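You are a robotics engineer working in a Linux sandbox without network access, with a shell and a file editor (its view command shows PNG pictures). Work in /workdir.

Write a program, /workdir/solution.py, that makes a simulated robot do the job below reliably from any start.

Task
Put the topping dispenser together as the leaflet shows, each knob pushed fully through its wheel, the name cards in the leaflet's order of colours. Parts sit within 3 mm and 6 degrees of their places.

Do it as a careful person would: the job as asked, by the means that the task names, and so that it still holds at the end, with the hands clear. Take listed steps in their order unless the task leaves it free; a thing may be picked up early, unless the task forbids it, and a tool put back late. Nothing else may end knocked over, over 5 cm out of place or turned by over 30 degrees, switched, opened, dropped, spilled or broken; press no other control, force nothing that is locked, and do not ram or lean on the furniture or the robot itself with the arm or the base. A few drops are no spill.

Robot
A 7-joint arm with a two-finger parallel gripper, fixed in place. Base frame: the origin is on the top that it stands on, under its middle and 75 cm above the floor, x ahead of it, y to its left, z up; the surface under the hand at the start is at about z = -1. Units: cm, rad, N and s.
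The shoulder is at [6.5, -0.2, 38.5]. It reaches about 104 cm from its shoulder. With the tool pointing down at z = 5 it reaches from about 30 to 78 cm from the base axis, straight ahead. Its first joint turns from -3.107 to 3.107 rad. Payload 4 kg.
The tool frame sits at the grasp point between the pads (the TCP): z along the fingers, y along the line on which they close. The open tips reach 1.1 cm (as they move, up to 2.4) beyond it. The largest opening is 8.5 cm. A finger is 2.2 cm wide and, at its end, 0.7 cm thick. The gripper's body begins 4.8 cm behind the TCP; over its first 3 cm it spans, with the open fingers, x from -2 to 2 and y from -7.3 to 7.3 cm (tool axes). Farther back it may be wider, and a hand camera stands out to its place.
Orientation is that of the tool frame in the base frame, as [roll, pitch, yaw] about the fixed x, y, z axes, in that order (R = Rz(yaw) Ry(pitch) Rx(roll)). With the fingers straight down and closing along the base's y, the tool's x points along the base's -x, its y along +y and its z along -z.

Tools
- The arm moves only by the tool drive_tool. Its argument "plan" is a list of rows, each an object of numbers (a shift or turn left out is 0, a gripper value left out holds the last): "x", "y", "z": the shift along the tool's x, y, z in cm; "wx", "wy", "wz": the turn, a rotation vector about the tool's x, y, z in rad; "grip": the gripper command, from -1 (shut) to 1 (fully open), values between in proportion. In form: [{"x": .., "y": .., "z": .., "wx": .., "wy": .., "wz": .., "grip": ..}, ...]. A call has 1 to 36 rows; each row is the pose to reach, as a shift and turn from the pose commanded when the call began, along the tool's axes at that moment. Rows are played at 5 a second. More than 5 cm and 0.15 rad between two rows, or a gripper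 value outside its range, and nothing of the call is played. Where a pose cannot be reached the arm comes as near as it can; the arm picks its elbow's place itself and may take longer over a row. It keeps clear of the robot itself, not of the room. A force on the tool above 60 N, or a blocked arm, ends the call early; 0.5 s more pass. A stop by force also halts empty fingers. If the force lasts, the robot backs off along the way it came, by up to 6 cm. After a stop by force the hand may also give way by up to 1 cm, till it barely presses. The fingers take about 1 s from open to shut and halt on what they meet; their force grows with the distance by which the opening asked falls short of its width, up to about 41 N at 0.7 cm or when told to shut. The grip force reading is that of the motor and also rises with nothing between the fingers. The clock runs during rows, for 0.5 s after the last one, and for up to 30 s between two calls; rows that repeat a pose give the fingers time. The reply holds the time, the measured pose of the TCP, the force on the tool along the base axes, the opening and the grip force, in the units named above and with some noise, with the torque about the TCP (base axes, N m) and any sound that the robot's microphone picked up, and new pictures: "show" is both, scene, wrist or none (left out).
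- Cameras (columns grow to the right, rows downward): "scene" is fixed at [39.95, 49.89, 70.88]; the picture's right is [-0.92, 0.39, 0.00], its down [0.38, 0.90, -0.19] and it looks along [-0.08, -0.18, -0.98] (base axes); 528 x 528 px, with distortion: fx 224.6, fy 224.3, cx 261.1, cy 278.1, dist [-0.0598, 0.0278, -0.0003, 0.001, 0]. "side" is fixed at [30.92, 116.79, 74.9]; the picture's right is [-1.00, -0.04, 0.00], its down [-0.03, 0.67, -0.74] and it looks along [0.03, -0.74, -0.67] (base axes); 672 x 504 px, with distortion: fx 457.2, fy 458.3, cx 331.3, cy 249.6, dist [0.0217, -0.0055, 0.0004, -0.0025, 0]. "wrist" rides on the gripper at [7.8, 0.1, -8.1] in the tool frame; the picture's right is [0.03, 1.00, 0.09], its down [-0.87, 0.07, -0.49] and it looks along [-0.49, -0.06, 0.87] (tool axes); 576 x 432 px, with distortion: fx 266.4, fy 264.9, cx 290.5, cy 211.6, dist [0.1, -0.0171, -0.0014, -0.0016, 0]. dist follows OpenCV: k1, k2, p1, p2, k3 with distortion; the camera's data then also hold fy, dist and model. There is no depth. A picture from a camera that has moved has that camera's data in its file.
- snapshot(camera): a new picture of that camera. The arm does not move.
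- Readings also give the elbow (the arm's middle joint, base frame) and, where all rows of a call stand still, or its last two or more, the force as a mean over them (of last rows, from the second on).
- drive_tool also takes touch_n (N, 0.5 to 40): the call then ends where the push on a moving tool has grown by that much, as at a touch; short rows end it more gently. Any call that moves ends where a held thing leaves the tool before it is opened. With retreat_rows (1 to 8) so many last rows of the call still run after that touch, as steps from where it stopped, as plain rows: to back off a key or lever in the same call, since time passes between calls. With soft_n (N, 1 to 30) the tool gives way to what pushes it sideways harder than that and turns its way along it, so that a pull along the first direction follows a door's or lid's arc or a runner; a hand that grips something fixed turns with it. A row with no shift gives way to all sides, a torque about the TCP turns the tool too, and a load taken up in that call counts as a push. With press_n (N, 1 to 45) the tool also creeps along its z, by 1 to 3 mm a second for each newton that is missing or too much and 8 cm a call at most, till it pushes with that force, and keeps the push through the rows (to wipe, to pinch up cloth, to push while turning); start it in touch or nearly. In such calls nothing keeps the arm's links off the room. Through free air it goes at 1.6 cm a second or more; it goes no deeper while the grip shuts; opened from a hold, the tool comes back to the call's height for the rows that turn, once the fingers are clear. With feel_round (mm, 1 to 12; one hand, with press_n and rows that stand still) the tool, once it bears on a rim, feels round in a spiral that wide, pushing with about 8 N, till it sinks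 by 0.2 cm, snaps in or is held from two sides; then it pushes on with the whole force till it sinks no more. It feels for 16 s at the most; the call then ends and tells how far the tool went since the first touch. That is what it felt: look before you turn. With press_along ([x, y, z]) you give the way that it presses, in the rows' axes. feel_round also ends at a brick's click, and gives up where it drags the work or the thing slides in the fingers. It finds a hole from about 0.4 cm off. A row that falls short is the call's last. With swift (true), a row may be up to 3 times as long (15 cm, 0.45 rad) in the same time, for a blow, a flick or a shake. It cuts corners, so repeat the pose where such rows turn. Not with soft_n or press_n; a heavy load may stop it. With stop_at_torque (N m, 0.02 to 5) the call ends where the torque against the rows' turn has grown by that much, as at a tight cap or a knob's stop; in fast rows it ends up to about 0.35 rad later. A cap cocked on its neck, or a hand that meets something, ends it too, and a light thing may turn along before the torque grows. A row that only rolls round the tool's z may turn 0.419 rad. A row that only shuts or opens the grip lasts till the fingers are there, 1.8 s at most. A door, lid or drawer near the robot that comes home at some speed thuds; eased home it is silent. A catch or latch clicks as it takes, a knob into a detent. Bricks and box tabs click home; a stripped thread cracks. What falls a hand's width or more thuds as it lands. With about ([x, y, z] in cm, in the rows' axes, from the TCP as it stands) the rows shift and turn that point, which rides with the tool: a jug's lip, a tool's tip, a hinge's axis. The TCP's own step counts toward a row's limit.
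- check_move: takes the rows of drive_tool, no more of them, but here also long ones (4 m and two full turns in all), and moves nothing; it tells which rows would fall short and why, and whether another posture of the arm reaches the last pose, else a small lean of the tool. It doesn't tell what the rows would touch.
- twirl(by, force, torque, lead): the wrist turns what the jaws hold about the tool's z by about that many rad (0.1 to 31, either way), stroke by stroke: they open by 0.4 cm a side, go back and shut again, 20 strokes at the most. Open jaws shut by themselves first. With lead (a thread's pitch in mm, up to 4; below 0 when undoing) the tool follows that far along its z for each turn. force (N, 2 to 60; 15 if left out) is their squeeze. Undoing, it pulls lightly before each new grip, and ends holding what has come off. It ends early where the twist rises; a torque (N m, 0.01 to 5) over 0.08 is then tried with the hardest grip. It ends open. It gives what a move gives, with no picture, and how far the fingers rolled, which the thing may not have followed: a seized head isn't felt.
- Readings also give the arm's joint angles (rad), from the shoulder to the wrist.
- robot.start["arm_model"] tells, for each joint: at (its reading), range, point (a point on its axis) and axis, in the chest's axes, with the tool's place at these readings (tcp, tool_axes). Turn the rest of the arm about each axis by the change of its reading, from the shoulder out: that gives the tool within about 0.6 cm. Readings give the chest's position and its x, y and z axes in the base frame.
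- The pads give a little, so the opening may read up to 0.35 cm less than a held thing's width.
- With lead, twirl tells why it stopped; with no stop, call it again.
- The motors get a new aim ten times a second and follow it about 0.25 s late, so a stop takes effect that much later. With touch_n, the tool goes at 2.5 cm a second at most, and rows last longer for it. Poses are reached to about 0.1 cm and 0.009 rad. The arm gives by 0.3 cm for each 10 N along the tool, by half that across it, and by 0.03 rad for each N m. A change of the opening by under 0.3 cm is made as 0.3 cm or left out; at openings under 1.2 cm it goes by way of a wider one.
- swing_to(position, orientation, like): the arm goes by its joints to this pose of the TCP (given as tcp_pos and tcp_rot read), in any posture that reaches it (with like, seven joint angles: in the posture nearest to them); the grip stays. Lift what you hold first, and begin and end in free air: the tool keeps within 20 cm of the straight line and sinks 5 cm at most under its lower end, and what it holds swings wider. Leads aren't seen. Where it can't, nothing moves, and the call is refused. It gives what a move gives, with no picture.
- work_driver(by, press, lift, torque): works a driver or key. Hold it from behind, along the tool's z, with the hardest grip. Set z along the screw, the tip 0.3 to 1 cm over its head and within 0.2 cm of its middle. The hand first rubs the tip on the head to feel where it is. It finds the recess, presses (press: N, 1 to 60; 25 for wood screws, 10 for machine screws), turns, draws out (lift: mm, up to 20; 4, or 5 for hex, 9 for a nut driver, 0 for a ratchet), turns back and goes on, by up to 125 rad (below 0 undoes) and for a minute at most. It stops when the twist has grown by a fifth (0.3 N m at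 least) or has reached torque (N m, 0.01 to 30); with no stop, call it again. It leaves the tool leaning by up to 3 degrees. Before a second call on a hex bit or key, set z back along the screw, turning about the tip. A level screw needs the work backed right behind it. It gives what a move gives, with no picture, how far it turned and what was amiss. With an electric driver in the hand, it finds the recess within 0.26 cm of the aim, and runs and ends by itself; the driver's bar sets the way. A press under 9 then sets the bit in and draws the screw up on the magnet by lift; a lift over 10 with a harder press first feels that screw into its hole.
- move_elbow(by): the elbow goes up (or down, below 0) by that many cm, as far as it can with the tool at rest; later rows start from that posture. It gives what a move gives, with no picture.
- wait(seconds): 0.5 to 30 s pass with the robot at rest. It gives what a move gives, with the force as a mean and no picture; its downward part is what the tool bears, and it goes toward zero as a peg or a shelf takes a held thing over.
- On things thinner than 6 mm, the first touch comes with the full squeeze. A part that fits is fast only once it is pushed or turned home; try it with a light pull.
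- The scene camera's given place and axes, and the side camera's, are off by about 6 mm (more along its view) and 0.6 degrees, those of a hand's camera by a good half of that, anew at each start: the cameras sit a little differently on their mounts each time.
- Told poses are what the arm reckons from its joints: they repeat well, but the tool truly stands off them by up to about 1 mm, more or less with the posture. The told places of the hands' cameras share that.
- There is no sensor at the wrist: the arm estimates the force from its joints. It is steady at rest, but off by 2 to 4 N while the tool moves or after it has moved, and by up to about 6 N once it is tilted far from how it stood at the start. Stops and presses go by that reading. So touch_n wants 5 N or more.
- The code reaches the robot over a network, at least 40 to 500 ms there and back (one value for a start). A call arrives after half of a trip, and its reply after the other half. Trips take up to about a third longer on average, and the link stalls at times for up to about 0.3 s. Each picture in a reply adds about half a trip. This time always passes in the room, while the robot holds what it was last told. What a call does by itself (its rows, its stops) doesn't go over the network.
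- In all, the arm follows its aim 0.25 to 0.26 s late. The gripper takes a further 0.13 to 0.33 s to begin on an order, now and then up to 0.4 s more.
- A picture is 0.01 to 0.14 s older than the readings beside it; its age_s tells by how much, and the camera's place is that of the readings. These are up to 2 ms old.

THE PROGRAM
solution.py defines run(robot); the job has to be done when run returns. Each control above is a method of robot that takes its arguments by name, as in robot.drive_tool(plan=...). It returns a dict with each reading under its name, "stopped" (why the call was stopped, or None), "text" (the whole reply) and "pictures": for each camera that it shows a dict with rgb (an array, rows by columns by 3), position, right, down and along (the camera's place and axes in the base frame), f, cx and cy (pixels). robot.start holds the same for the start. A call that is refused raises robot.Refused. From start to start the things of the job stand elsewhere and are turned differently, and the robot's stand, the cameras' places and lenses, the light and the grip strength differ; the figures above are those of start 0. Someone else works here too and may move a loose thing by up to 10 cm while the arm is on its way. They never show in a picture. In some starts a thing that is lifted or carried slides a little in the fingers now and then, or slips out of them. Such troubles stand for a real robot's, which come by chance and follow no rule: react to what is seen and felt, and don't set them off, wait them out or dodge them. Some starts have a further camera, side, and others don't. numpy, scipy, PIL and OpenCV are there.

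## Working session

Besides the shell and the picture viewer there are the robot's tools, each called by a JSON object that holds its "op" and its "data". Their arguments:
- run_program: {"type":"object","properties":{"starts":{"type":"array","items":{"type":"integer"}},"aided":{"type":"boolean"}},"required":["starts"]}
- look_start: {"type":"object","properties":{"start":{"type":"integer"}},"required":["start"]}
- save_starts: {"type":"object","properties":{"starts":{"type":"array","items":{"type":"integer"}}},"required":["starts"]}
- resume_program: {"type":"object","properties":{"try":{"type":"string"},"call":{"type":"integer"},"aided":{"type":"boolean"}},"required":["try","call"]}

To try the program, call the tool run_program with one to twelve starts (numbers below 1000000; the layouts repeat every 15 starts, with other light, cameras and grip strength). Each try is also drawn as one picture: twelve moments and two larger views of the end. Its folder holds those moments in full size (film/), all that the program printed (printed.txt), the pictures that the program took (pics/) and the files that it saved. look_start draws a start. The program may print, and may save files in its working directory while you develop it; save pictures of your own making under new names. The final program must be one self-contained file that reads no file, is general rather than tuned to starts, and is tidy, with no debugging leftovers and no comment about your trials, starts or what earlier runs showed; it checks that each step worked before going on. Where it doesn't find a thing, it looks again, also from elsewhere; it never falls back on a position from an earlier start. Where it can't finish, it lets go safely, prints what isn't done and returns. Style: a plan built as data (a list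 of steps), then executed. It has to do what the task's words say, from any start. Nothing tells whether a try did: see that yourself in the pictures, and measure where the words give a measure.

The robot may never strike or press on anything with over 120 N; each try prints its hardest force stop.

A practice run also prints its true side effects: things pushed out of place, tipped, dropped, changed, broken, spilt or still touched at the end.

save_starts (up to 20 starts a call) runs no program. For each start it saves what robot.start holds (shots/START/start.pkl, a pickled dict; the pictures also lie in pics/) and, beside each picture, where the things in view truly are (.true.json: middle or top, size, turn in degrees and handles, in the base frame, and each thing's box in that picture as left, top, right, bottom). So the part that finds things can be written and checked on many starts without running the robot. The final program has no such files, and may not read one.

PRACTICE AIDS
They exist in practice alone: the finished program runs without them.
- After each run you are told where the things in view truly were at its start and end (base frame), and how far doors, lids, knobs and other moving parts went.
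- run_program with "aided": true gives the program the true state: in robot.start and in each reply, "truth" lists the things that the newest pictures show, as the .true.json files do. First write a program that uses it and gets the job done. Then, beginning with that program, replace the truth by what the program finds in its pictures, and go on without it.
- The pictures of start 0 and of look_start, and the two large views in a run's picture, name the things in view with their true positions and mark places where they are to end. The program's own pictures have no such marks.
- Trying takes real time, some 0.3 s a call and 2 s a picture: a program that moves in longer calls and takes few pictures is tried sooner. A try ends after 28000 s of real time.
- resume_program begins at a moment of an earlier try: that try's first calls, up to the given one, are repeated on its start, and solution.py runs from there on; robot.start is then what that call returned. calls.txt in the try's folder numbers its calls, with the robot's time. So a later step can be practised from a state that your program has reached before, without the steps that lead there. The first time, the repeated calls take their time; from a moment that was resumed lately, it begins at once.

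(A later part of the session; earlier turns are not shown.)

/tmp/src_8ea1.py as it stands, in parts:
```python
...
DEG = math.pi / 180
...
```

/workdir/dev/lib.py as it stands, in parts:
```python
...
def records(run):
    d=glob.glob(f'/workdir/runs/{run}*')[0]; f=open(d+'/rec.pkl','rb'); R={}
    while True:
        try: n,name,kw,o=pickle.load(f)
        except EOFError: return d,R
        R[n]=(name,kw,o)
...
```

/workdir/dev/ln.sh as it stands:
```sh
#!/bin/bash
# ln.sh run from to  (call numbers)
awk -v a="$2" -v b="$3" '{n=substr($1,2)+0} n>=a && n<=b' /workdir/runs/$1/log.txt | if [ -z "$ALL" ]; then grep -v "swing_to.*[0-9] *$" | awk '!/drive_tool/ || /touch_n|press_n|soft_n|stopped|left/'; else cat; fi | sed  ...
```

```bash
cd /workdir; sed -n 1,75p src/c_parts.py; sed -n 120,150p src/f_kinds.py; grep -n "push arm\|drive tilt\|TROUBLE\|STEP\|stopped" runs/049_start50/log.txt | awk '{n=$1; sub(/.*\[/,"",n); if (n+0>=329) print}' | cut -d: -f2- | sed 's/ [0-9]*s\]//; s/  */ /g' | cut -c1-140 | grep -v drive_tool | head -110
```

```text
# ----------------------------------------------------------------------------------------------
# The things of the job. Each stands on z = 0 of its own frame, or has its axis along y.
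# In the stand's frame the origin is under the middle hole and the front is towards -y.
# ----------------------------------------------------------------------------------------------

TABLE, TINT = np.array([0.66, 0.78, 0.68]), np.array([0.38, 0.49, 0.48])
BLACK, DARK, GREY = (0.07, 0.07, 0.07), (0.29, 0.29, 0.31), (0.73, 0.76, 0.75)
STEEL, WHITE, GLASS = (0.82, 0.82, 0.85), (0.9, 0.89, 0.88), (0.56, 0.65, 0.7)
RED, BLUE = (0.75, 0.2, 0.15), (0.42, 0.57, 0.75)
CARD_COLOURS = {"orange": (0.9, 0.55, 0.25), "purple": (0.6, 0.3, 0.75), "teal": (0.25, 0.65, 0.65)}

PITCH, STAND_FLOOR, STAND_TOP, RAIL_TOP, SLOT_Y = 10.5, 0.55, 8.6, 7.78, -6.39
CHUTE_TOP, SPIGOT, AXLE_HEIGHT = 6.6, 1.6, 5.1
HOPPER_TOP, COLLAR_DEPTH, LIP = 11.5, 0.7, 0.8
KNOB_TIP, KNOB_SHOULDER, KNOB_HEAD = 4.35, -1.35, -3.38
CARD_NAME = np.array([[(x, 0, z) for x in np.linspace(-2.2, 2.2, 30)] for z in (2.0, 2.15, 2.3)])
LEAFLET_PAGE = shift(z=0.48) @ turn(X, 60 * DEG)
LEAFLET_STRIPS = [(4.9, 2.05, 0), (10.5, 2.05, 0), (16.2, 2.05, 0)]


def stand_shape():
    def strip(y, z, half_gap, *look):
        return mirrored([box((PITCH + half_gap, 17), y, z, *look), box((half_gap, PITCH - half_gap), y, z, *look)], X)

    top, rail, slot, inside = (7.76, STAND_TOP), (6.3, RAIL_TOP), (SLOT_Y - 0.26, SLOT_Y + 0.26), (STAND_FLOOR, 7.76)
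    return Shape([box(17, (-7.12, 4.57), (0.08, STAND_FLOOR), BLACK), box(15.2, (3.2, 4.57), inside, DARK)]
                 + mirrored([box((15.2, 17), (-5.45, 4.57), inside, DARK)], X)
                 + [box(17, (1.7, 4.57), top, DARK), box(17, (-4.49, -1.7), top, DARK)] + strip(1.7, top, 2.2, DARK)
                 + [box(17, (-7.12, slot[0]), rail, STEEL, SHINY), box(17, (slot[1], -4.49), rail, STEEL, SHINY),
                    box(17, slot, (6.3, 6.4), BLACK)] + strip(slot, rail, 2.88, STEEL, SHINY)
                 + [box(15.1, (-4.4, 3.1), (4.4, 4.5), (0.12, 0.12, 0.12), VAGUE)], 0.5)


def catcher_shape():
    sides = [box(14.2, (5.3, 5.6), (0, 1.6), WHITE), box((14.55, 14.85), 4.95, (0, 1.6), WHITE)]
    return Shape([prism(rounded(14.8, 5.55, 0.8), 2, (0, 0.25), WHITE)] + mirrored(sides[:1], Y)
                 + mirrored(sides[1:], X), 0.6)


def chute_shape():
    walls = (SPIGOT, CHUTE_TOP)
    cheek = prism([(2.42, 3), (2.42, 6.3), (1.5, 6.3), (0.86, 5.4), (0.86, 3)], 1, (2.0, 2.5), GREY)
    hole = prism(polygon(0.56, 12) + (0, AXLE_HEIGHT), 1, (2.8, 2.81), DARK)
    return Shape(mirrored([box((2.5, 2.8), 2.8, walls, GREY)], X) + mirrored([cheek], X, Y)
                 + mirrored([box(2.5, (2.5, 2.8), walls, GREY), box(0.86, (2.0, 2.5), (3, 4.24), GREY), hole], Y)
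                 + [box(2.5, 2.5, (SPIGOT, 1.9), GREY), box(2.5, 2.5, (1.9, 2), (0.28, 0.29, 0.28)),
                    box(1.7, 1.2, (2, 2.01), BLACK), prism(rounded(2.1, 1.6, 0.5), 2, (0.01, SPIGOT), GREY),
                    prism(rounded(2.1, 1.6, 0.5), 2, (0, 0.01), DARK)], 0.3, gloom=0.75)


def wheel_shape():
    return Shape([prism(polygon(0.84, 12), 1, 2.4, RED), prism(polygon(0.52, 6), 1, 2.41, BLACK)]
                 + turned([box((0.7, 2.3), 1.85, 0.11, RED)], Y, 6), 0.3)


def knob_shape():
    shaft = [(polygon(0.5, 6), KNOB_SHOULDER), (polygon(0.5, 6), KNOB_TIP - 0.7), (polygon(0.23, 6), KNOB_TIP)]
    return Shape([prism(polygon(1.62, 24), 1, (-4.35, -2.4), (0.17, 0.17, 0.17)), loft(1, shaft, STEEL, SHINY),
                  prism(polygon(0.68, 12), 1, (-2.4, KNOB_SHOULDER), (0.17, 0.17, 0.17))], 0.2)


def hopper_shape():
    funnel = [([(-3.2, 3.2), (3.2, 3.2), (2.7, 2.7), (-2.7, 2.7)], 1.1),
              ([(-4.3, 4.3), (4.3, 4.3), (4, 4), (-4, 4)], 3.2)]
    return Shape(turned([loft(2, funnel, finish=CLEAR), box(4.0, (4.0, 4.3), (3.2, HOPPER_TOP - 0.03), finish=CLEAR),
                         box(3.9, (4.0, 4.3), (HOPPER_TOP - 0.02, HOPPER_TOP), GLASS, RIM),
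                         box(3.21, (2.9, 3.21), (0, COLLAR_DEPTH), BLACK),
                         box(3.21, (2.5, 3.21), (COLLAR_DEPTH, 1.1), BLACK)], Z, 4), 0.4)


def lid_shape():
    lip = [(itertools.product(span(half), span(half)), z) for half, z in ((3.75, 0), (3.9, 0.35), (3.9, 0.87))]
    return Shape([prism(rounded(4.4, 4.4, 0.57), 2, (0.87, 1.25), (0.36, 0.36, 0.38), SHINY), loft(2, lip, DARK),
                  prism(polygon(0.75, 8), 2, (1.25, 1.9), DARK), prism(polygon(1.15, 12), 2, (1.9, 3.02), DARK),
                 lookalikes=turns(Z, 4)[:2], twins=turns(Z, 2),
                 grasps=pinches(4.5 * Z, X, 5.6, 7.2, 1.2, every_lean, turns(Z, 4)[:2])
                 + pinches(2.2 * Z, Y, 5.6, 6.6, 0.6, some_leans, faces, cost=0.5)
                 + pinches(2.65 * Z, X, 5.0, 6.0, 0.45, [0], faces, cost=1.5)
                 + pinches(0.6 * Z, Y, 3.2, 4.4, 0.4, (150, 180, 210), cost=0.5)
                 + pinches(2.65 * X + 6 * Z, X, 0.3, 2.0, 0.8, [0], turns(Z, 2), cost=1.0),
                 host=stand, seat=(0, 0, STAND_TOP - SPIGOT), way_in=(0, 0, SPIGOT))

    shape, faces = wheel_shape(), both(turns(Z, 2), turns(Y, 6))
    wheel = Kind("wheel", shape, Shape([prism(polygon(2.3, 6), 1, 1.85), box(0.8, 2.4, 0.8)]), range(0, 180, 20),
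                 lying(shape, upright, turn(X, quarter)), lookalikes=turns(Z, 12)[:6], twins=faces,
                 grasps=pinches(1.95 * Z, X, 2.45, 4.0, 1.5, (-10, 0, 10), turns(Y, 6))
                 + pinches(1.95 * Z, X, 2.45, 4.0, 1.35, (-30, -20, 20, 30), turns(Y, 6))
                 + pinches(1.95 * Z - 1.3 * Y, X, 2.45, 3.4, 1.0, (45, 60, 75, 90, 105), faces, cost=1.0)
                 + pinches(0 * Z, Y, 4.8, 6.4, 0.9, every_lean, cost=0.5)
                 + pinches(0 * Z, X, 4.6, 6.2, 0.9, every_lean, turns(Y, 3), cost=1.0),
                 host=chute, seat=(0, 0, AXLE_HEIGHT), short=(0, 0, 0.6), way_in=(0, 0, 3.0))

    shape = knob_shape()
    knob = Kind("knob", shape, Shape([prism(polygon(1.7, 8), 1, (-4.35, -2.4)), box(0.5, (-2.4, KNOB_TIP), 0.5)]),
                range(0, 360, 12), lying(shape, turn(X, -11 * DEG), upright, turn(X, quarter)), twins=turns(Y, 6),
                lookalikes=[shift(y=KNOB_HEAD) @ turn(Z, k * 14 * DEG) @ shift(y=-KNOB_HEAD) for k in range(-3, 4)],
                wobble=2.5, margin=0.2,
                grasps=pinches(KNOB_HEAD * Y, Y, 1.95, 3.1, 1.1, [0], turns(Y, 36), aside=1.86)
                + pinches(KNOB_HEAD * Y, X, 3.3, 4.9, 0.5, some_leans, turns(Y, 12), cost=1.0)
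                + pinches(0.2 * Y, X, 0.95, 2.2, 0.6, (-40, -20, 0, 25), turns(Y, 12), cost=1.5)
                + pinches(2.4 * Y, X, 0.95, 2.2, 0.35, (-90, -70, -45, -20, 0), turns(Y, 12), cost=2.0),
                host=chute, seat=(0, -2.8 - KNOB_SHOULDER, AXLE_HEIGHT), short=(0, -0.8, 0), way_in=(0, -4.9, 0),
                twist=22 * DEG, slack=0.9,
                last_grasps=pinches(KNOB_HEAD * Y + 1.3 * Z, Y, 1.95, 3.1, 0.53, [0], turns(Y, 36)))

[329 STEP 9 knob (left) 05:42:57
[345 drive tilt 10
[347 push arm -5.00 short 5.10 lean 0.3 kink 0.7 dip 0.5 F 3 give 0.07 Fz 3 w 1.88 head [1.8 1.35]
[349 push arm -4.98 short 5.11 lean 0.2 kink 0.7 dip 0.5 F 8 give 0.40 Fz 4 w 1.88 head [1.78 1.39]
[351 push arm -4.96 short 5.11 lean 0.4 kink 1.0 dip 0.5 F 10 give 0.58 Fz 4 w 1.88 head [1.77 1.43]
[353 push arm -4.90 short 5.12 lean 0.8 kink 1.7 dip 0.5 F 12 give 0.67 Fz 5 w 1.88 head [1.75 1.46]
[355 push arm -4.85 short 5.10 lean 1.5 kink 2.3 dip 0.5 F 13 give 0.77 Fz 6 w 1.88 head [1.73 1.48]
[357 push arm -4.72 short 5.05 lean 1.9 kink 2.6 dip 0.5 F 14 give 0.80 Fz 6 w 1.93 head [1.72 1.51]
[359 push arm -4.59 short 5.06 lean 1.7 kink 2.6 dip 0.5 F 14 give 0.85 Fz 6 w 1.93 head [1.71 1.53]
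[361 push arm -4.40 short 5.07 lean 2.3 kink 3.4 dip 0.6 F 12 give 0.84 Fz 6 w 1.93 head [1.71 1.55]
[363 push arm -4.27 short 5.06 lean 2.3 kink 3.3 dip 1.1 F 13 give 0.90 Fz 10 w 1.93 head [1.71 1.55]
[365 push arm -4.10 short 5.05 lean 2.9 kink 4.1 dip 1.5 F 14 give 0.92 Fz 10 w 1.95 head [1.71 1.56]
[367 push arm -3.94 short 4.96 lean 2.9 kink 4.3 dip 2.3 F 16 give 0.95 Fz 14 w 1.95 head [1.71 1.57]
[369 push arm -3.74 short 4.53 lean 1.7 kink 2.1 dip 3.1 F 15 give 0.94 Fz 11 w 2.00 head [1.72 1.57]
[371 push arm -3.46 short 4.52 lean 2.7 kink 3.1 dip 2.9 F 15 give 0.86 Fz 10 w 2.00 head [1.71 1.57]
[373 push arm -3.41 short 4.53 lean 2.9 kink 3.3 dip 3.2 F 15 give 1.03 Fz 12 w 2.00 head [1.7 1.57]
[375 push arm -3.37 short 4.52 lean 2.9 kink 3.4 dip 2.6 F 14 give 0.00 Fz 11 w 2.00 head [1.7 1.58]
[377 push arm -3.70 short 4.52 lean 1.3 kink 0.9 dip 3.5 F 15 give 0.00 Fz 11 w 2.00 head [1.71 1.57]
[379 push arm -3.68 short 4.50 lean 1.4 kink 1.0 dip 3.3 F 16 give 0.00 Fz 12 w 2.00 head [1.71 1.56]
[381 push arm -3.62 short 4.50 lean 1.5 kink 1.1 dip 3.2 F 16 give 0.00 Fz 12 w 2.00 head [1.71 1.55]
[383 push arm -3.21 short 4.49 lean 3.1 kink 4.9 dip 2.2 F 16 give 0.00 Fz 16 w 2.05 head [1.7 1.54]
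[385 push arm -2.96 short 4.42 lean 4.0 kink 6.8 dip 1.4 F 17 give 0.00 Fz 16 w 2.05 head [1.7 1.54]
[387 push arm -2.97 short 4.40 lean 3.8 kink 6.7 dip 1.4 F 18 give 0.00 Fz 16 w 2.05 head [1.7 1.54]
[389 push arm -2.98 short 4.39 lean 3.8 kink 6.4 dip 1.8 F 16 give 0.00 Fz 15 w 2.08 head [1.7 1.54]
[391 push arm -2.94 short 4.39 lean 3.8 kink 6.5 dip 1.8 F 16 give 0.00 Fz 14 w 2.08 head [1.7 1.54]
[393 push arm -2.99 short 4.39 lean 3.6 kink 6.4 dip 1.8 F 16 give 0.00 Fz 15 w 2.08 head [1.7 1.54]
[395 push arm -3.06 short 4.39 lean 3.2 kink 5.8 dip 1.9 F 16 give 0.00 Fz 12 w 2.08 head [1.71 1.54]
[397 push arm -3.06 short 4.40 lean 3.1 kink 5.7 dip 1.9 F 16 give 0.00 Fz 12 w 2.08 head [1.71 1.53]
[399 push arm -3.04 short 4.39 lean 3.1 kink 5.7 dip 1.9 F 16 give 0.00 Fz 12 w 2.08 head [1.7 1.52]
[418 drive tilt 10
[420 push arm -4.24 short 4.31 lean 0.3 kink 0.3 dip 0.5 F 5 give 0.28 Fz 3 w 1.88 head [1.85 1.31]
[422 push arm -4.23 short 4.32 lean 0.2 kink 0.4 dip 0.5 F 9 give 0.59 Fz 3 w 1.88 head [1.84 1.36]
[424 push arm -4.20 short 4.33 lean 0.2 kink 0.6 dip 0.5 F 10 give 0.70 Fz 3 w 1.88 head [1.82 1.41]
[426 push arm -4.17 short 4.33 lean 0.5 kink 0.9 dip 0.5 F 11 give 0.82 Fz 4 w 1.93 head [1.8 1.45]
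[428 push arm -4.11 short 4.33 lean 1.6 kink 2.1 dip 0.5 F 9 give 0.56 Fz 5 w 1.88 head [1.79 1.48]
[430 push arm -4.01 short 4.34 lean 2.0 kink 2.6 dip 0.5 F 14 give 0.88 Fz 7 w 1.93 head [1.77 1.51]
[432 push arm -3.79 short 4.35 lean 2.1 kink 3.2 dip 0.5 F 14 give 0.82 Fz 8 w 1.93 head [1.76 1.54]
[434 push arm -3.56 short 4.34 lean 2.7 kink 3.7 dip 0.9 F 13 give 0.79 Fz 10 w 1.95 head [1.73 1.56]
[436 push arm -3.40 short 4.33 lean 3.1 kink 4.1 dip 1.4 F 13 give 0.85 Fz 10 w 1.95 head [1.72 1.57]
[438 push arm -2.90 short 4.23 lean 5.2 kink 6.0 dip 2.2 F 16 give 0.54 Fz 15 w 2.20 head [1.72 1.57]
[440 push arm -3.08 short 4.17 lean 4.4 kink 6.6 dip 2.7 F 13 give 0.00 Fz 7 w 2.08 head [1.64 1.49]
[442 push arm -3.04 short 4.17 lean 4.5 kink 5.9 dip 2.3 F 11 give 0.00 Fz 7 w 2.00 head [1.7 1.52]
[444 push arm -3.07 short 4.17 lean 4.2 kink 5.5 dip 2.3 F 12 give 0.00 Fz 9 w 2.00 head [1.7 1.52]
[446 push arm -3.26 short 4.16 lean 3.2 kink 4.1 dip 2.7 F 11 give 0.00 Fz 9 w 2.00 head [1.7 1.51]
[448 push arm -3.28 short 4.14 lean 2.8 kink 3.7 dip 2.8 F 12 give 0.00 Fz 8 w 2.00 head [1.7 1.5]
[450 push arm -3.27 short 4.15 lean 2.9 kink 3.7 dip 2.8 F 12 give 0.00 Fz 8 w 2.00 head [1.7 1.5]
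[452 push arm -3.52 short 4.12 lean 2.5 kink 3.0 dip 3.2 F 12 give 0.00 Fz 8 w 2.00 head [1.7 1.5]
[454 push arm -3.51 short 4.13 lean 2.9 kink 3.1 dip 3.2 F 13 give 0.00 Fz 8 w 2.00 head [1.7 1.49]
[456 push arm -3.51 short 4.13 lean 2.9 kink 3.1 dip 3.2 F 13 give 0.00 Fz 8 w 2.00 head [1.7 1.49]
[474 drive tilt 30
[476 push arm -4.18 short 4.22 lean 0.0 kink 0.4 dip 0.5 F -0 give 0.06 Fz -0 w 1.93 head [1.84 1.28]
[478 push arm -4.00 short 4.09 lean 1.2 kink 2.3 dip 0.5 F 5 give 0.23 Fz 2 w 1.93 head [1.82 1.27]
[480 push arm -3.73 short 3.89 lean 2.4 kink 4.2 dip 0.5 F 6 give 0.31 Fz 4 w 1.93 head [1.78 1.27]
[482 push arm -3.46 short 3.58 lean 1.7 kink 3.3 dip 1.3 F 8 give 0.34 Fz 5 w 1.95 head [1.71 1.27]
[484 push arm -3.20 short 3.30 lean 1.4 kink 2.5 dip 1.7 F 8 give 0.33 Fz 4 w 1.95 head [1.69 1.28]
[486 push arm -2.96 short 3.06 lean 1.4 kink 1.7 dip 1.7 F 9 give 0.36 Fz 4 w 1.95 head [1.66 1.29]
[488 push arm -2.67 short 2.82 lean 1.6 kink 2.2 dip 1.3 F 10 give 0.32 Fz 7 w 1.93 head [1.65 1.29]
[490 push arm -2.42 short 2.57 lean 1.8 kink 2.1 dip 1.2 F 10 give 0.35 Fz 5 w 1.93 head [1.62 1.29]
[492 push arm -2.18 short 2.31 lean 1.2 kink 1.5 dip 1.0 F 11 give 0.36 Fz 6 w 1.93 head [1.6 1.28]
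[494 push arm -1.91 short 2.07 lean 1.3 kink 1.7 dip 0.5 F 9 give 0.32 Fz 6 w 1.93 head [1.59 1.29]
[496 push arm -1.64 short 1.82 lean 1.2 kink 1.4 dip 0.5 F 10 give 0.34 Fz 7 w 1.93 head [1.57 1.29]
[498 push arm -1.37 short 1.52 lean 0.9 kink 2.8 dip 0.5 F 8 give 0.33 Fz 7 w 1.93 head [1.65 1.36]
[500 push arm -1.11 short 1.34 lean 1.7 kink 4.9 dip 0.7 F 8 give 0.34 Fz 6 w 1.93 head [1.69 1.4 ]
[502 push arm -0.81 short 1.03 lean 2.2 kink 4.1 dip 1.9 F 9 give 0.30 Fz 6 w 1.93 head [1.7 1.41]
[520 drive tilt 10
[522 push arm -1.27 short 1.19 lean -0.3 kink -1.5 dip 0.5 F 2 give 0.00 Fz -1 w 1.88 head [-0.02 3.12]
[524 push arm -1.35 short 1.27 lean -0.2 kink -2.2 dip 0.9 F 0 give 0.00 Fz -0 w 1.88 head [-0.04 3.13]
[526 push arm -1.35 short 1.28 lean -0.3 kink -2.5 dip 0.9 F -1 give 0.00 Fz -1 w 1.88 head [-0.05 3.15]
[528 push arm -1.43 short 1.34 lean -1.4 kink -3.5 dip 0.8 F -4 give 0.00 Fz 1 w 1.88 head [-0.05 3.16]
[530 push arm -1.45 short 1.37 lean -2.0 kink -4.2 dip 0.9 F -3 give 0.00 Fz 1 w 1.88 head [-0.06 3.17]
[532 push arm -1.48 short 1.38 lean -2.4 kink -4.6 dip 0.9 F -3 give 0.00 Fz 1 w 1.93 head [-0.06 3.19]
[534 push arm -1.57 short 1.44 lean -3.3 kink -5.2 dip 0.7 F -5 give 0.00 Fz 2 w 1.93 head [-0.07 3.19]
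[536 push arm -1.62 short 1.46 lean -3.5 kink -5.3 dip 0.7 F -5 give 0.00 Fz 2 w 1.93 head [-0.07 3.2 ]
[538 push arm -1.63 short 1.47 lean -3.5 kink -5.3 dip 0.7 F -5 give 0.00 Fz 2 w 1.93 head [-0.07 3.21]
[540 push arm -1.71 short 1.54 lean -3.0 kink -4.5 dip 1.1 F -6 give 0.00 Fz 2 w 1.93 head [-0.07 3.22]
[542 push arm -1.73 short 1.54 lean -3.0 kink -4.3 dip 1.1 F -6 give 0.00 Fz 2 w 1.93 head [-0.07 3.23]
[544 push arm -1.73 short 1.55 lean -3.0 kink -4.3 dip 1.1 F -6 give 0.00 Fz 2 w 1.93 head [-0.08 3.25]
[563 drive tilt 10
[565 push arm -1.25 short 1.21 lean -0.3 kink -0.6 dip 1.3 F 1 give 0.00 Fz -1 w 1.93 head [-0.06 3.14]
[567 push arm -1.24 short 1.19 lean -0.2 kink 0.1 dip 1.3 F 1 give 0.00 Fz -1 w 1.93 head [-0.13 3.11]
[569 push arm -1.23 short 1.19 lean -0.2 kink 0.3 dip 1.3 F 1 give 0.00 Fz -1 w 1.93 head [-0.17 3.1 ]
[571 push arm -1.40 short 1.31 lean -1.4 kink -1.1 dip 1.4 F -2 give 0.00 Fz 0 w 1.93 head [-0.16 3.11]
[573 push arm -1.40 short 1.31 lean -1.9 kink -1.5 dip 1.4 F -2 give 0.00 Fz 0 w 1.93 head [-0.16 3.11]
[575 push arm -1.41 short 1.31 lean -2.0 kink -1.6 dip 1.5 F -2 give 0.00 Fz 0 w 1.93 head [-0.17 3.12]
[577 push arm -1.45 short 1.35 lean -2.7 kink -2.2 dip 1.3 F -4 give 0.00 Fz 1 w 1.93 head [-0.16 3.13]
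[579 push arm -1.45 short 1.36 lean -3.0 kink -2.6 dip 1.3 F -4 give 0.00 Fz 1 w 1.93 head [-0.17 3.14]
[581 push arm -1.46 short 1.36 lean -3.1 kink -2.7 dip 1.3 F -4 give 0.00 Fz 1 w 1.93 head [-0.17 3.15]
[583 push arm -1.53 short 1.41 lean -3.4 kink -3.0 dip 1.6 F -7 give 0.00 Fz -1 w 1.93 head [-0.18 3.15]
[585 push arm -1.57 short 1.44 lean -3.2 kink -2.6 dip 1.5 F -7 give 0.00 Fz 1 w 1.93 head [-0.21 3.13]
[587 push arm -1.58 short 1.45 lean -3.1 kink -2.5 dip 1.5 F -7 give 0.00 Fz 1 w 1.93 head [-0.23 3.12]
[606 drive tilt 10
[608 push arm -1.35 short 1.31 lean -0.8 kink -2.2 dip 1.4 F 2 give 0.00 Fz -1 w 1.93 head [0.11 3.24]
[610 push arm -1.36 short 1.35 lean -1.4 kink -2.9 dip 1.3 F 1 give 0.00 Fz -1 w 1.93 head [0.1 3.25]
[612 push arm -1.37 short 1.36 lean -1.6 kink -3.2 dip 1.4 F 1 give 0.00 Fz -1 w 1.93 head [0.1 3.26]
[614 push arm -1.47 short 1.43 lean -2.8 kink -4.2 dip 1.3 F -1 give 0.00 Fz -1 w 1.93 head [0.1 3.28]
[616 push arm -1.49 short 1.45 lean -3.0 kink -4.4 dip 1.2 F -1 give 0.00 Fz 2 w 1.93 head [0.09 3.29]
[618 push arm -1.50 short 1.46 lean -3.2 kink -4.7 dip 1.2 F -1 give 0.00 Fz 2 w 1.93 head [0.08 3.3 ]
[620 push arm -1.55 short 1.48 lean -3.4 kink -5.0 dip 1.6 F -4 give 0.00 Fz 3 w 1.93 head [0.09 3.32]
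[622 push arm -1.55 short 1.48 lean -3.4 kink -5.0 dip 1.6 F -4 give 0.00 Fz 2 w 1.93 head [0.09 3.33]
[624 push arm -1.56 short 1.48 lean -3.2 kink -4.8 dip 1.7 F -4 give 0.00 Fz 2 w 1.93 head [0.08 3.34]
[626 push arm -1.64 short 1.55 lean -3.4 kink -4.4 dip 1.4 F -6 give 0.00 Fz 1 w 1.93 head [0.08 3.34]
[628 push arm -1.66 short 1.56 lean -3.3 kink -4.3 dip 1.4 F -6 give 0.00 Fz 1 w 1.93 head [0.07 3.35]
[630 push arm -1.67 short 1.57 lean -3.3 kink -4.3 dip 1.4 F -6 give 0.00 Fz 1 w 1.93 head [0.06 3.36]
[649 drive tilt 10
[651 push arm -1.30 short 1.29 lean -0.3 kink -2.0 dip 1.3 F 2 give 0.00 Fz -0 w 1.93 head [0.08 3.23]
[653 push arm -1.29 short 1.30 lean -0.2 kink -2.1 dip 1.3 F 2 give 0.00 Fz -0 w 1.93 head [0.08 3.25]
[655 push arm -1.29 short 1.30 lean -0.2 kink -2.3 dip 1.3 F 2 give 0.00 Fz -0 w 1.93 head [0.08 3.26]
[657 push arm -1.39 short 1.37 lean -1.5 kink -3.6 dip 1.3 F -4 give 0.00 Fz -2 w 1.93 head [0.07 3.28]
[659 push arm -1.41 short 1.39 lean -2.0 kink -4.3 dip 1.3 F -3 give 0.00 Fz -1 w 1.93 head [0.07 3.29]
[661 push arm -1.41 short 1.41 lean -2.6 kink -5.0 dip 1.3 F -3 give 0.00 Fz -1 w 1.93 head [0.07 3.31]
```

```bash
cd /workdir; cat dev/lib.py | head -60; ALL=1 W=220 dev/ln.sh 049_start50 514 528; ALL=1 W=220 dev/ln.sh 049_start50 372 379
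```

```text
import os
for _k in ("OMP_NUM_THREADS","OPENBLAS_NUM_THREADS"): os.environ[_k]="1"
import glob,pickle,json,sys,os
from PIL import Image
_src=''.join(open(f).read() for f in sorted(glob.glob('/workdir/src/*.py')))
import hashlib
_f=f'/tmp/src_{hashlib.md5(_src.encode()).hexdigest()[:4]}.py'; open(_f,'w').write(_src)
exec(compile(_src,_f,'exec'))
np.set_printoptions(precision=3,suppress=True,linewidth=170)
def tool_of(o): return frame(o['tcp_pos'],Rotation.from_euler('xyz',o['tcp_rot']).as_matrix())
def pkv(run,n,cam):
    f=glob.glob(f'/workdir/runs/{run}*/m_{n:02d}_*.pkl')[0]
    o=pickle.load(open(f,'rb'))
    v=View(list(o['pictures'].values())[0],cam,[Body(Shape(fingers(o['gripper_width']),0.25),tool_of(o))]); v.o=o; v.name=f.split('/')[-1]
    return v
def overlay(view,bodies,others=(),sc=2,crop=True,gamma=0.8):
    im=cv2.resize(view.rgb,None,fx=sc,fy=sc,interpolation=cv2.INTER_CUBIC); im=(255*(im/255.)**gamma).astype(np.uint8)
    allp=[]
    for b in bodies:
        o=Outline(view,b,others,most=2000)
        if not len(o.points): continue
        o.search(2.5); r=o.residuals()[0]; px=o.locate()[1]; allp.append(px)
        for p,s,m in zip(px,o.strength,r):
            col=(255,0,0) if s==0 else (0,255,0) if abs(m)<0.7 else (255,255,0)
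            q=(p+0.5)*sc-0.5
            cv2.circle(im,(int(round(q[0])),int(round(q[1]))),1,col,-1)
    if crop and allp:
        a=np.vstack(allp); lo=np.maximum(a.min(0)-25,0)*sc; hi=(a.max(0)+25)*sc
        im=im[int(lo[1]):int(hi[1]),int(lo[0]):int(hi[0])]
    return np.ascontiguousarray(im)
def mont(ims,cols,sc,out):
    ims=[cv2.resize(i,None,fx=sc,fy=sc,interpolation=cv2.INTER_CUBIC if sc>1 else cv2.INTER_AREA) if sc!=1 else i for i in ims]
    rows=[ims[i:i+cols] for i in range(0,len(ims),cols)]
    W=np.zeros((sum(max(i.shape[0] for i in r) for r in rows),max(sum(i.shape[1] for i in r) for r in rows),3),np.uint8); y=0
    for r in rows:
        x=0
        for i in r: W[y:y+i.shape[0],x:x+i.shape[1]]=i; x+=i.shape[1]
        y+=max(i.shape[0] for i in r)
    Image.fromarray(W).save('/workdir/v/'+out)
def plane(v,pose,ax,at,ur,vr,s=40,grid=1.0,gamma=0.7):
    """view rectified on the plane axis ax = at of pose; first other axis to the right, second upward"""
    a=np.arange(ur[0],ur[1],1/s);b=np.arange(vr[1],vr[0],-1/s)
    A,B=np.meshgrid(a,b); P=np.insert(np.stack([A,B],-1),ax,at,axis=-1)
    uv=v.project(apply(pose,P)).astype(np.float32)
    im=cv2.remap(v.rgb,uv[...,0],uv[...,1],cv2.INTER_CUBIC); im=(255*(im/255.)**gamma).astype(np.uint8)
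    xs=np.arange(np.ceil(ur[0]/grid)*grid,ur[1],grid); ys=np.arange(np.ceil(vr[0]/grid)*grid,vr[1],grid)
    for x in xs:
        for y in ys:
            cv2.drawMarker(im,(int(round((x-ur[0])*s)),int(round((vr[1]-y)*s))),(255,0,255) if abs(x)<1e-6 or abs(y)<1e-6 else (255,255,0),cv2.MARKER_CROSS,5,1)
        cv2.putText(im,f'{x:g}',(int((x-ur[0])*s)-4,12),0,0.4,(255,0,0),1)
    for y in ys: cv2.putText(im,f'{y:g}',(1,int((vr[1]-y)*s)+4),0,0.4,(255,0,0),1)
    return im
def edge_report(sight,others=(),reach=4,minn=6):
    """per straight edge: the 2-dof offset that the views ask for"""
    G={}
    for v,b in sight:
        o=Outline(v,b,others,most=5000)
        if not len(o.points): continue
        o.search(reach); r,J,_=o.residuals()
        for p,t,s,m,j in zip(o.points,o.tangents,o.strength,r,J):
[514 stand 0.79 -0.01 0.01 0 / 0 0.0 -0.0
[514 host 0.9 0.01 -0.01 0 / 0 0 -0.0
[514 measure knob (left) 0.7 0.01 -1.15 -0.10 / 5.3 3.6 1.7
[514 take knob [24.4 -9.1 11.3] tilt 11 w 1.95
[515 2 [ 24.09 -14.93 23.28] F [1.5, -0.6, 0.7] w 3.08 0.1 
[516 swing_to 0 [ 26.33 -13.33 20.97] F [1.3, -2.0, 0.4] w 3.08 0 
[517 settle knob 0.69 -0.08 0.02 -0.02 / 0.2 0.2 1.7
[518 3 t9 [ 26.69 -11.97 14.04] F [1.0, -2.2, -0.6] w 3.08 0.1 
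[519 2 [ 26.68 -11.97 14.02] F [1.8, -1.4, -0.9] w 1.88 32.7 
[520 4 [ 26.45 -11.97 14.37] F [1.6, -1.9, -0.1] w 1.88 32.8 
[520 drive tilt 10
[521 25 [ 26.45 -11.96 14.43] F [0.9, -2.1, -1.0] w 1.88 33.3 
[522 stand 0.66 -0.03 0.04 0 / 0 0 0.0
[522 push arm -1.27 short 1.19 lean -0.3 kink -1.5 dip 0.5 F 2 give 0 Fz -1 w 1.88 head [-0.02 3.12]
[523 25 [ 26.48 -12. 14.47] F [0.2, 0.2, -0.1] w 1.88 33.1 
[524 stand 0.65 0.02 -0.01 0 / 0 0.0 -0.0
[524 push arm -1.35 short 1.27 lean -0.2 kink -2.2 dip 0.9 F 0 give 0 Fz -0 w 1.88 head [-0.04 3.13]
[525 25 [ 26.48 -12. 14.47] F [-0.4, 0.9, -0.7] w 1.88 33.4 
[526 stand 0.66 0 0 0 / 0 0 0.0
[526 push arm -1.35 short 1.28 lean -0.3 kink -2.5 dip 0.9 F -1 give 0 Fz -1 w 1.88 head [-0.05 3.15]
[527 25 [ 26.56 -12.06 14.5 ] F [-3.3, 1.8, 0.9] w 1.88 33.4 
[528 stand 0.64 0 0 0 / 0 0 -0.0
[528 push arm -1.43 short 1.34 lean -1.4 kink -3.5 dip 0.8 F -4 give 0 Fz 1 w 1.88 head [-0.05 3.16]
[372 25 [ 27.56 -15.18 12.47] F [11.1, -9.9, 11.5] w 2.0 37.3 
[373 stand 0.6 -0.02 0.08 0 / 0 0.0 -0.1
[373 push arm -3.41 short 4.53 lean 2.9 kink 3.3 dip 3.2 F 15 give 1.03 Fz 12 w 2.00 head [1.7 1.57]
[374 25 [ 27.53 -15.16 12.46] F [10.6, -9.8, 11.1] w 2.0 38.1 
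[375 stand 0.6 -0.01 0.02 0 / 0 0.0 -0.1
[375 push arm -3.37 short 4.52 lean 2.9 kink 3.4 dip 2.6 F 14 give 0 Fz 11 w 2.00 head [1.7 1.58]
[376 25 [ 27.87 -15.3 12.4 ] F [11.5, -9.6, 11.3] w 2.0 38.6 
[377 stand 0.8 0.04 -0.30 0 / 0 0 0.0
[377 push arm -3.70 short 4.52 lean 1.3 kink 0.9 dip 3.5 F 15 give 0 Fz 11 w 2.00 head [1.71 1.57]
[378 25 [ 27.83 -15.31 12.39] F [11.5, -11.6, 11.7] w 2.0 38.3 
[379 stand 0.8 0.04 0.02 0 / 0 0 0.0
[379 push arm -3.68 short 4.50 lean 1.4 kink 1.0 dip 3.3 F 16 give 0 Fz 12 w 2.00 head [1.71 1.56]
```

```bash
cd /workdir/dev; sed -n 60,120p lib.py | grep -n "def " ; python - <<'E'
from harness import *
d,R=records('049_start50')
print(type(R), len(R))
r=R[521]; print(type(r), r.keys() if hasattr(r,'keys') else [type(x) for x in r])
E
```

```text
11:def rest(x,y,z,yaw): return shift(x,y,z)@turn(Z,yaw*DEG)
12:def truth(s):
17:def true_stand(s):
24:    def __init__(s,robot,n=0): s.r=robot; s.start=robot.start; s.Refused=robot.Refused; s.n=n; s.log=open('log.txt','w',buffering=1); s.rec=open('rec.pkl','wb'); s.dump('start',{},robot.start); s.t=0
25:    def dump(s,name,kw,o):
29:    def say(s,*a): print(f'[{s.n} {s.t:.0f}s]',*a,file=s.log)
30:    def __getattr__(s,name):
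31:        def call(**kw):
37:def records(run):
43:def picture(d,R,n):
45:def all_views(run,cam,mount=None):
53:def calibrated(run):
59:def true_parts(s,kind,table):
<class 'dict'> 907
<class 'tuple'> [<class 'str'>, <class 'dict'>, <class 'dict'>]
```

```bash
cd /workdir/dev; python - <<'E'
from harness import *
d,R=records('049_start50')
for n in (372,374,376,439,521,523,527):
    name,kw,o=R[n]; print(n,o['stopped'],o['text'][:900].replace('\n',' | ')); print()
print([ {k:round(v,2) for k,v in r.items()} for r in R[521][1]['plan'][:8]])
E
```

```text
372 None time: 891.2 | tcp_pos: [27.56, -15.18, 12.47] | tcp_rot: [3.091, -0.18, 0.831] | force: [11.1, -9.9, 11.5] | moment: [0.8, 0.47, -0.42] | gripper_width: 2.0 | grip_force: 37.3 | joint angles: [-1.082, 0.59, -0.33, 2.498, -0.054, 0.042, 1.688] | elbow: [16.42, -20.8, 73.6] | joints allow a turn about the tool's z of: [6.109, -2.793] | chest position: [0.01, -0.0, 38.47] | chest axes: [[1.0, 0.0, 0.0001], [0.0, 1.0, 0.0], [-0.0001, 0.0, 1.0]]

374 None time: 897.4 | tcp_pos: [27.53, -15.16, 12.46] | tcp_rot: [3.093, -0.18, 0.831] | force: [10.6, -9.8, 11.1] | moment: [0.78, 0.48, -0.41] | gripper_width: 2.0 | grip_force: 38.1 | joint angles: [-1.082, 0.59, -0.328, 2.498, -0.052, 0.042, 1.688] | elbow: [16.42, -20.8, 73.6] | out of reach, approached as far as the arm can: row 23 (row 23: joint 4 at its end (1 is at the shoulder); short by 0.3 cm and 0.017 rad) | joints allow a turn about the tool's z of: [6.283, -4.363] | chest position: [0.01, -0.0, 38.47] | chest axes: [[1.0, 0.0, 0.0001], [0.0, 1.0, 0.0], [-0.0001, 0.0, 1.0]]

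376 None time: 899.6 | tcp_pos: [27.87, -15.3, 12.4] | tcp_rot: [3.078, -0.176, 0.848] | force: [11.5, -9.6, 11.3] | moment: [0.74, 0.52, -0.31] | gripper_width: 2.0 | grip_force: 38.6 | joint angles: [-1.07, 0.592, -0.325, 2.498, -0.047, 0.028, 1.691] | elbow: [16.7, -20.69, 73.5] | out of reach, approached as far as the arm can: row 4 (row 4: joint 4 at its end (1 is at the shoulder); short by 0.3 cm and 0.017 rad) | joints allow a turn about the tool's z of: [6.109, -2.967] | chest position: [0.01, -0.0, 38.47] | chest axes: [[1.0, 0.0, 0.0001], [0.0, 1.0, 0.0], [-0.0001, 0.0, 1.0]]

439 None time: 1054.3 | tcp_pos: [27.08, -14.41, 12.3] | tcp_rot: [3.089, -0.173, 0.812] | force: [8.7, -9.8, 6.8] | moment: [0.48, 0.56, -0.07] | gripper_width: 2.08 | grip_force: 37.8 | joint angles: [-1.555, 0.944, -1.127, 2.519, -1.573, -0.653, 3.103] | elbow: [5.61, -33.8, 63.6] | out of reach, approached as far as the arm can: row 20 (row 20: joint 4 at its end (1 is at the shoulder); short by 0.3 cm and 0.017 rad) | joints allow a turn about the tool's z of: [6.109, 0.0] | chest position: [0.01, -0.0, 38.47] | chest axes: [[1.0, 0.0, 0.0], [0.0, 1.0, 0.0], [0.0, 0.0, 1.0]]

521 None time: 1275.7 | tcp_pos: [26.45, -11.96, 14.43] | tcp_rot: [3.128, -0.173, 0.831] | force: [0.9, -2.1, -1.0] | moment: [0.16, 0.07, -0.04] | gripper_width: 1.88 | grip_force: 33.3 | joint angles: [-1.602, 1.159, -1.494, 2.525, 1.408, 1.023, -0.054] | elbow: [3.7, -38.28, 55.89] | out of reach, approached as far as the arm can: row 14 (row 14: joint 4 at its end (1 is at the shoulder); short by 0.3 cm and 0.017 rad) | joints allow a turn about the tool's z of: [3.491, -3.142] | chest position: [0.01, -0.0, 38.47] | chest axes: [[1.0, 0.0, 0.0], [0.0, 1.0, 0.0], [0.0, 0.0, 1.0]]

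523 None time: 1277.3 | tcp_pos: [26.48, -12.0, 14.47] | tcp_rot: [3.121, -0.171, 0.833] | force: [0.2, 0.2, -0.1] | moment: [0.22, 0.35, -0.03] | gripper_width: 1.88 | grip_force: 33.1 | joint angles: [-1.6, 1.155, -1.494, 2.529, 1.415, 1.021, -0.061] | elbow: [3.7, -38.21, 56.01] | out of reach, approached as far as the arm can: row 1 (row 1: joint 4 at its end (1 is at the shoulder); short by 0.6 cm and 0.035 rad) | joints allow a turn about the tool's z of: [3.491, -3.142] | chest position: [0.01, -0.0, 38.47] | chest axes: [[1.0, 0.0, 0.0], [0.0, 1.0, 0.0], [0.0, 0.0, 1.0]]

527 None time: 1281.1 | tcp_pos: [26.56, -12.06, 14.5] | tcp_rot: [3.124, -0.175, 0.84] | force: [-3.3, 1.8, 0.9] | moment: [0.57, 0.62, -0.14] | gripper_width: 1.88 | grip_force: 33.4 | joint angles: [-1.604, 1.159, -1.494, 2.524, 1.408, 1.021, -0.042] | elbow: [3.61, -38.21, 55.91] | out of reach, approached as far as the arm can: row 3 (row 3: joint 4 at its end (1 is at the shoulder); short by 0.4 cm and 0.017 rad) | joints allow a turn about the tool's z of: [3.491, -3.142] | chest position: [0.01, -0.0, 38.47] | chest axes: [[1.0, 0.0, 0.0], [0.0, 1.0, 0.0], [0.0, 0.0, 1.0]]

[{'x': 0.02, 'y': 0.11, 'z': -0.12, 'wx': 0.0, 'wy': 0.0, 'wz': 0.0, 'grip': -0.78}, {'x': 0.02, 'y': 0.09, 'z': -0.11, 'wx': -0.0, 'wy': 0.0, 'wz': -0.0, 'grip': -0.78}, {'x': 0.02, 'y': 0.07, 'z': -0.11, 'wx': -0.0, 'wy': 0.0, 'wz': -0.0, 'grip': -0.78}, {'x': 0.02, 'y': 0.05, 'z': -0.1, 'wx': -0.01, 'wy': 0.0, 'wz': -0.0, 'grip': -0.78}, {'x': 0.02, 'y': 0.02, 'z': -0.09, 'wx': -0.01, 'wy': 0.0, 'wz': -0.0, 'grip': -0.78}, {'x': 0.02, 'y': 0.0, 'z': -0.09, 'wx': -0.01, 'wy': 0.0, 'wz': -0.0, 'grip': -0.78}, {'x': 0.01, 'y': -0.02, 'z': -0.08, 'wx': -0.01, 'wy': 0.0, 'wz': -0.0, 'grip': -0.78}, {'x': 0.01, 'y': -0.04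, 'z': -0.08, 'wx': -0.02, 'wy': 0.0, 'wz': -0.0, 'grip': -0.78}]
```

```bash
cd /workdir; cat src/j_choice.py; cd dev; python - <<'E'
from harness import *
d,R=records('049_start50')
for n in (348,360,372,421,477,521):
    P=R[n][1]['plan']; print(n,[round(r['wy']/DEG) for r in P[:12]])
import glob
for run in sorted(glob.glob('/workdir/runs/04[4-9]*')):
    try: d,R=records(run.split('/')[-1])
    except Exception as e: continue
    L=[n for n in R if 'out of reach' in R[n][2].get('text','')]
    if L: print(run[-11:],len(L),L[:12])
E
```

```text
# ----------------------------------------------------------------------------------------------
# Choosing a part, a grasp and a way round to put it
# ----------------------------------------------------------------------------------------------

HOVER, LIFT, STANDOFF = 7.0, 2.5, 3.0
TO_FINGERTIPS = turn(Y, -33 * DEG)  # from the tool's z to the camera's line of sight to them


@dataclass(eq=False)
class Target:
    pose: np.ndarray  # where a part is let go
    way_out: np.ndarray  # from there to where it is just free
    final: bool = True  # False on the table
    twist: float = 0.0

    def offset(self, standoff):
        return self.way_out + standoff * unit(self.way_out)

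    def barred(self, kind, room):
        """Whether a part of a kind would run into something on its way in."""
        return any(room.gap(moved(self.pose, share * self.offset(STANDOFF)), kind.hull) < 0.1 for share in (0, 0.5, 1))

    def tools(self, grasp, share):
        """The tool's pose there; with a twist, the two at a share of it."""
        if not self.twist:
            return [self.pose @ grasp]
        return [self.pose @ turn(Y, side * share * self.twist) @ grasp for side in (-1, 1)]

    def effort(self, grasp):
        """How awkward a grasp is there. Part of the twist will do, at a cost."""
        return min(cost + max(effort(tool, self.offset(STANDOFF)) for tool in self.tools(grasp, share))
                   for share, cost in ((1, 0), (0.55, 5))[:1 + bool(self.twist)])


@dataclass
class Transfer:
    part: Part
    grasp: Grasp
    target: Target
    twin: np.ndarray
    cost: float

    def stations(self):
        """Where the hand takes the part and where it lets go: its pose, its way from there and its opening."""
        return [(self.part.place @ self.grasp.pose, LIFT * Z, self.grasp.opening)] + [
            (tool, self.target.offset(STANDOFF), release_opening(self.grasp.width))
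            for tool in self.target.tools(self.twin @ self.grasp.pose, 0.55)]

    def meets(self, other):
        """Whether the hand or the part would run into another part."""
        room = Room([other], -math.inf)
        return self.target.barred(self.part.kind, room) or any(crowding(*at, room) == math.inf for at in self.stations())


def backed(tool, cm=HOVER):
    return tool @ shift(z=-cm)


def release_opening(width):
    return max(width + 0.7, 1.3)


def effort(tool, offset):
    """How awkward it is to be at a pose, to back off from it and to move from it by an offset."""
    if tilt(tool) > 62 * DEG:
        return math.inf
    grazing = max(tilt(tool @ TO_FINGERTIPS) - 50 * DEG, 0)
    return (3 * tilt(tool) ** 2 + 6 * grazing ** 2
            + max(strain(joints_for(pose)) for pose in (tool, backed(tool), moved(tool, offset))))


def crowding(tool, offset, opening, room):
    """How near the hand comes to things meanwhile."""
    gap = 0.8
    for pose in (tool, *(backed(tool, cm) for cm in (1, 2.5, 4.5, HOVER)), moved(tool, offset / 2), moved(tool, offset)):
        gap = room.hand_gap(pose, opening, gap)
        if gap < 0.08:
            return math.inf
    return 2 * (0.8 - gap) ** 2


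class Chooser:
    """Weighs the ways to move one of some like parts."""

    def __init__(self, bench, parts, grasps=None):
        self.bench, self.parts, self.kind = bench, parts, parts[0].kind
        self.rooms, self.crowdings = {part: bench.room(part) for part in parts}, {}
        self.takes = [(grasp, part, effort(part.place @ grasp.pose, LIFT * Z))
                      for grasp in grasps or self.kind.grasps for part in parts]
        self.takes = [take for take in self.takes if take[2] < math.inf]

    def crowding(self, part, tool, offset, opening):
        key = part, (tool.round(3) + 0.0).tobytes(), opening
        if key not in self.crowdings:
            self.crowdings[key] = crowding(tool, offset, opening, self.rooms[part])
        return self.crowdings[key]

    def options(self, target):
        for grasp, takes in itertools.groupby(self.takes, key=lambda take: take[0]):
            if grasp.cost < 0.5 or not target.final:
                puts = [(twin, target.effort(twin @ grasp.pose)) for twin in self.kind.twins]
                for (_, part, take), (twin, put) in itertools.product(takes, puts):
                    if put < math.inf:
                        turning = 0.5 * apart(part.place, target.pose @ twin)[1]
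                        yield Transfer(part, grasp, target, twin, grasp.cost + take + put + turning)

    def transfer(self, target):
        """The easiest way to bring a part to a target in one grasp, or None."""
        bars = [part for part in self.bench.strays() if target.barred(self.kind, Room([part], -math.inf))]
        best, least = None, math.inf
        for option in sorted(self.options(target), key=lambda option: option.cost):
            if option.cost < least and all(bar is option.part for bar in bars):
                take, *puts = option.stations()
                option.cost += self.crowding(option.part, *take)
                if option.cost < least:
                    option.cost += (max(self.crowding(option.part, *put) for put in puts)
                                    + 0.03 * np.abs(joints_for(take[0]) - joints_for(puts[0][0])).max())
                if option.cost < least:
                    best, least = option, option.cost
        return best

    def towards(self, target):
        """The next transfer on the way to a target: right there, of a part in the way, or to a stop. Or None."""
        return (self.transfer(target) or self.unblock(target)
                or self.detour(lambda part: Chooser(self.bench, [part]).transfer(target), self.kind.rests))

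    def unblock(self, target):
        """A way to lay aside another part that is in the way of a transfer to a target, or None."""
        strays = self.bench.strays()
        wanted = Chooser(self.bench.without(strays), self.parts).transfer(target)
        for stray in strays if wanted else ():
            if stray is not wanted.part and wanted.meets(stray):
                transfer = Chooser(self.bench, [stray]).detour(lambda laid: not wanted.meets(laid), stray.kind.rests[:1])
                if transfer:
                    return transfer
        return None

    def detour(self, suits, rests):
        """A way to lay a part on the table so that it suits, or else on a face from which it can be turned so."""
        second_best = None
        for rest in rests:
            for stop in itertools.islice(table_places(self.bench, self.parts[0], rest), 80):
                transfer = self.transfer(stop)
                if transfer and suits(Part(self.kind, stop.pose)):
                    return transfer
                if rest is not rests[0]:
                    second_best = second_best or transfer
        return second_best


def table_places(bench, part, attitude):
    """Free places on the table for a part in an attitude: near, handy and roomy ones first, and well spread."""
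    def dislike(spot):
        return (0.3 * math.dist(spot, middle) + abs(math.hypot(*spot[:2]) - 52)
                - 3 * min(cdist([spot[:2]], taken).min(), 12))

    kind, middle = part.kind, part.middle
    parts = bench.parts + [Part(DOORSTEP, bench.stand.pose)]
    taken = np.vstack([bench.foreign] + [apply(part.place, part.kind.hull.skin) for part in parts])[:, :2]
    room, attitude, spots = Room(parts, -math.inf), lying(kind.shape, attitude)[0], sorted(bench.spots, key=dislike)
    attitude = moved(attitude, -apply(attitude, kind.shape.middle) * (1, 1, 0))
    while spots:
        for yaw in (0, 45, -45, 90, -90, 135, -135, 180):
            pose = frame(spots[0]) @ turn(Z, heading(bench.stand.pose) + yaw * DEG) @ attitude
            if room.gap(pose, kind.hull) > 1 and kind.hull.distance(apply(inverse(pose), bench.foreign)).min() > 3:
                yield Target(pose, 0.3 * Z, final=False)
        spots = [spot for spot in spots if math.dist(spot, spots[0]) > 7]
348 [0, 0, 0, 0, 0, 0, 0, 0, 0, 0, 0, 0]
360 [0, 0, 0, 0, 0, 0, 0, 0, 0, 0, 0, 0]
372 [0, 0, 0, 0, 0, 0, 0, 0, 0, 0, 0, 0]
421 [0, 0, 0, 0, 0, 0, 0, 0, 0, 0, 0, 0]
477 [-7, -15, -22, -15, -7, 0, 6, 12, 18, 12, 6, 0]
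521 [0, 0, 0, 0, 0, 0, 0, 0, 0, 0, 0, 0]
044_start38 17 [692, 770, 856, 993, 994, 1127, 1234, 1345, 1457, 1619, 1703, 1840]
048_start50 4 [337, 341, 345, 349]
049_start50 130 [374, 376, 378, 380, 382, 384, 386, 388, 390, 392, 394, 396]
049_start54 4 [364, 374, 376, 380]
```

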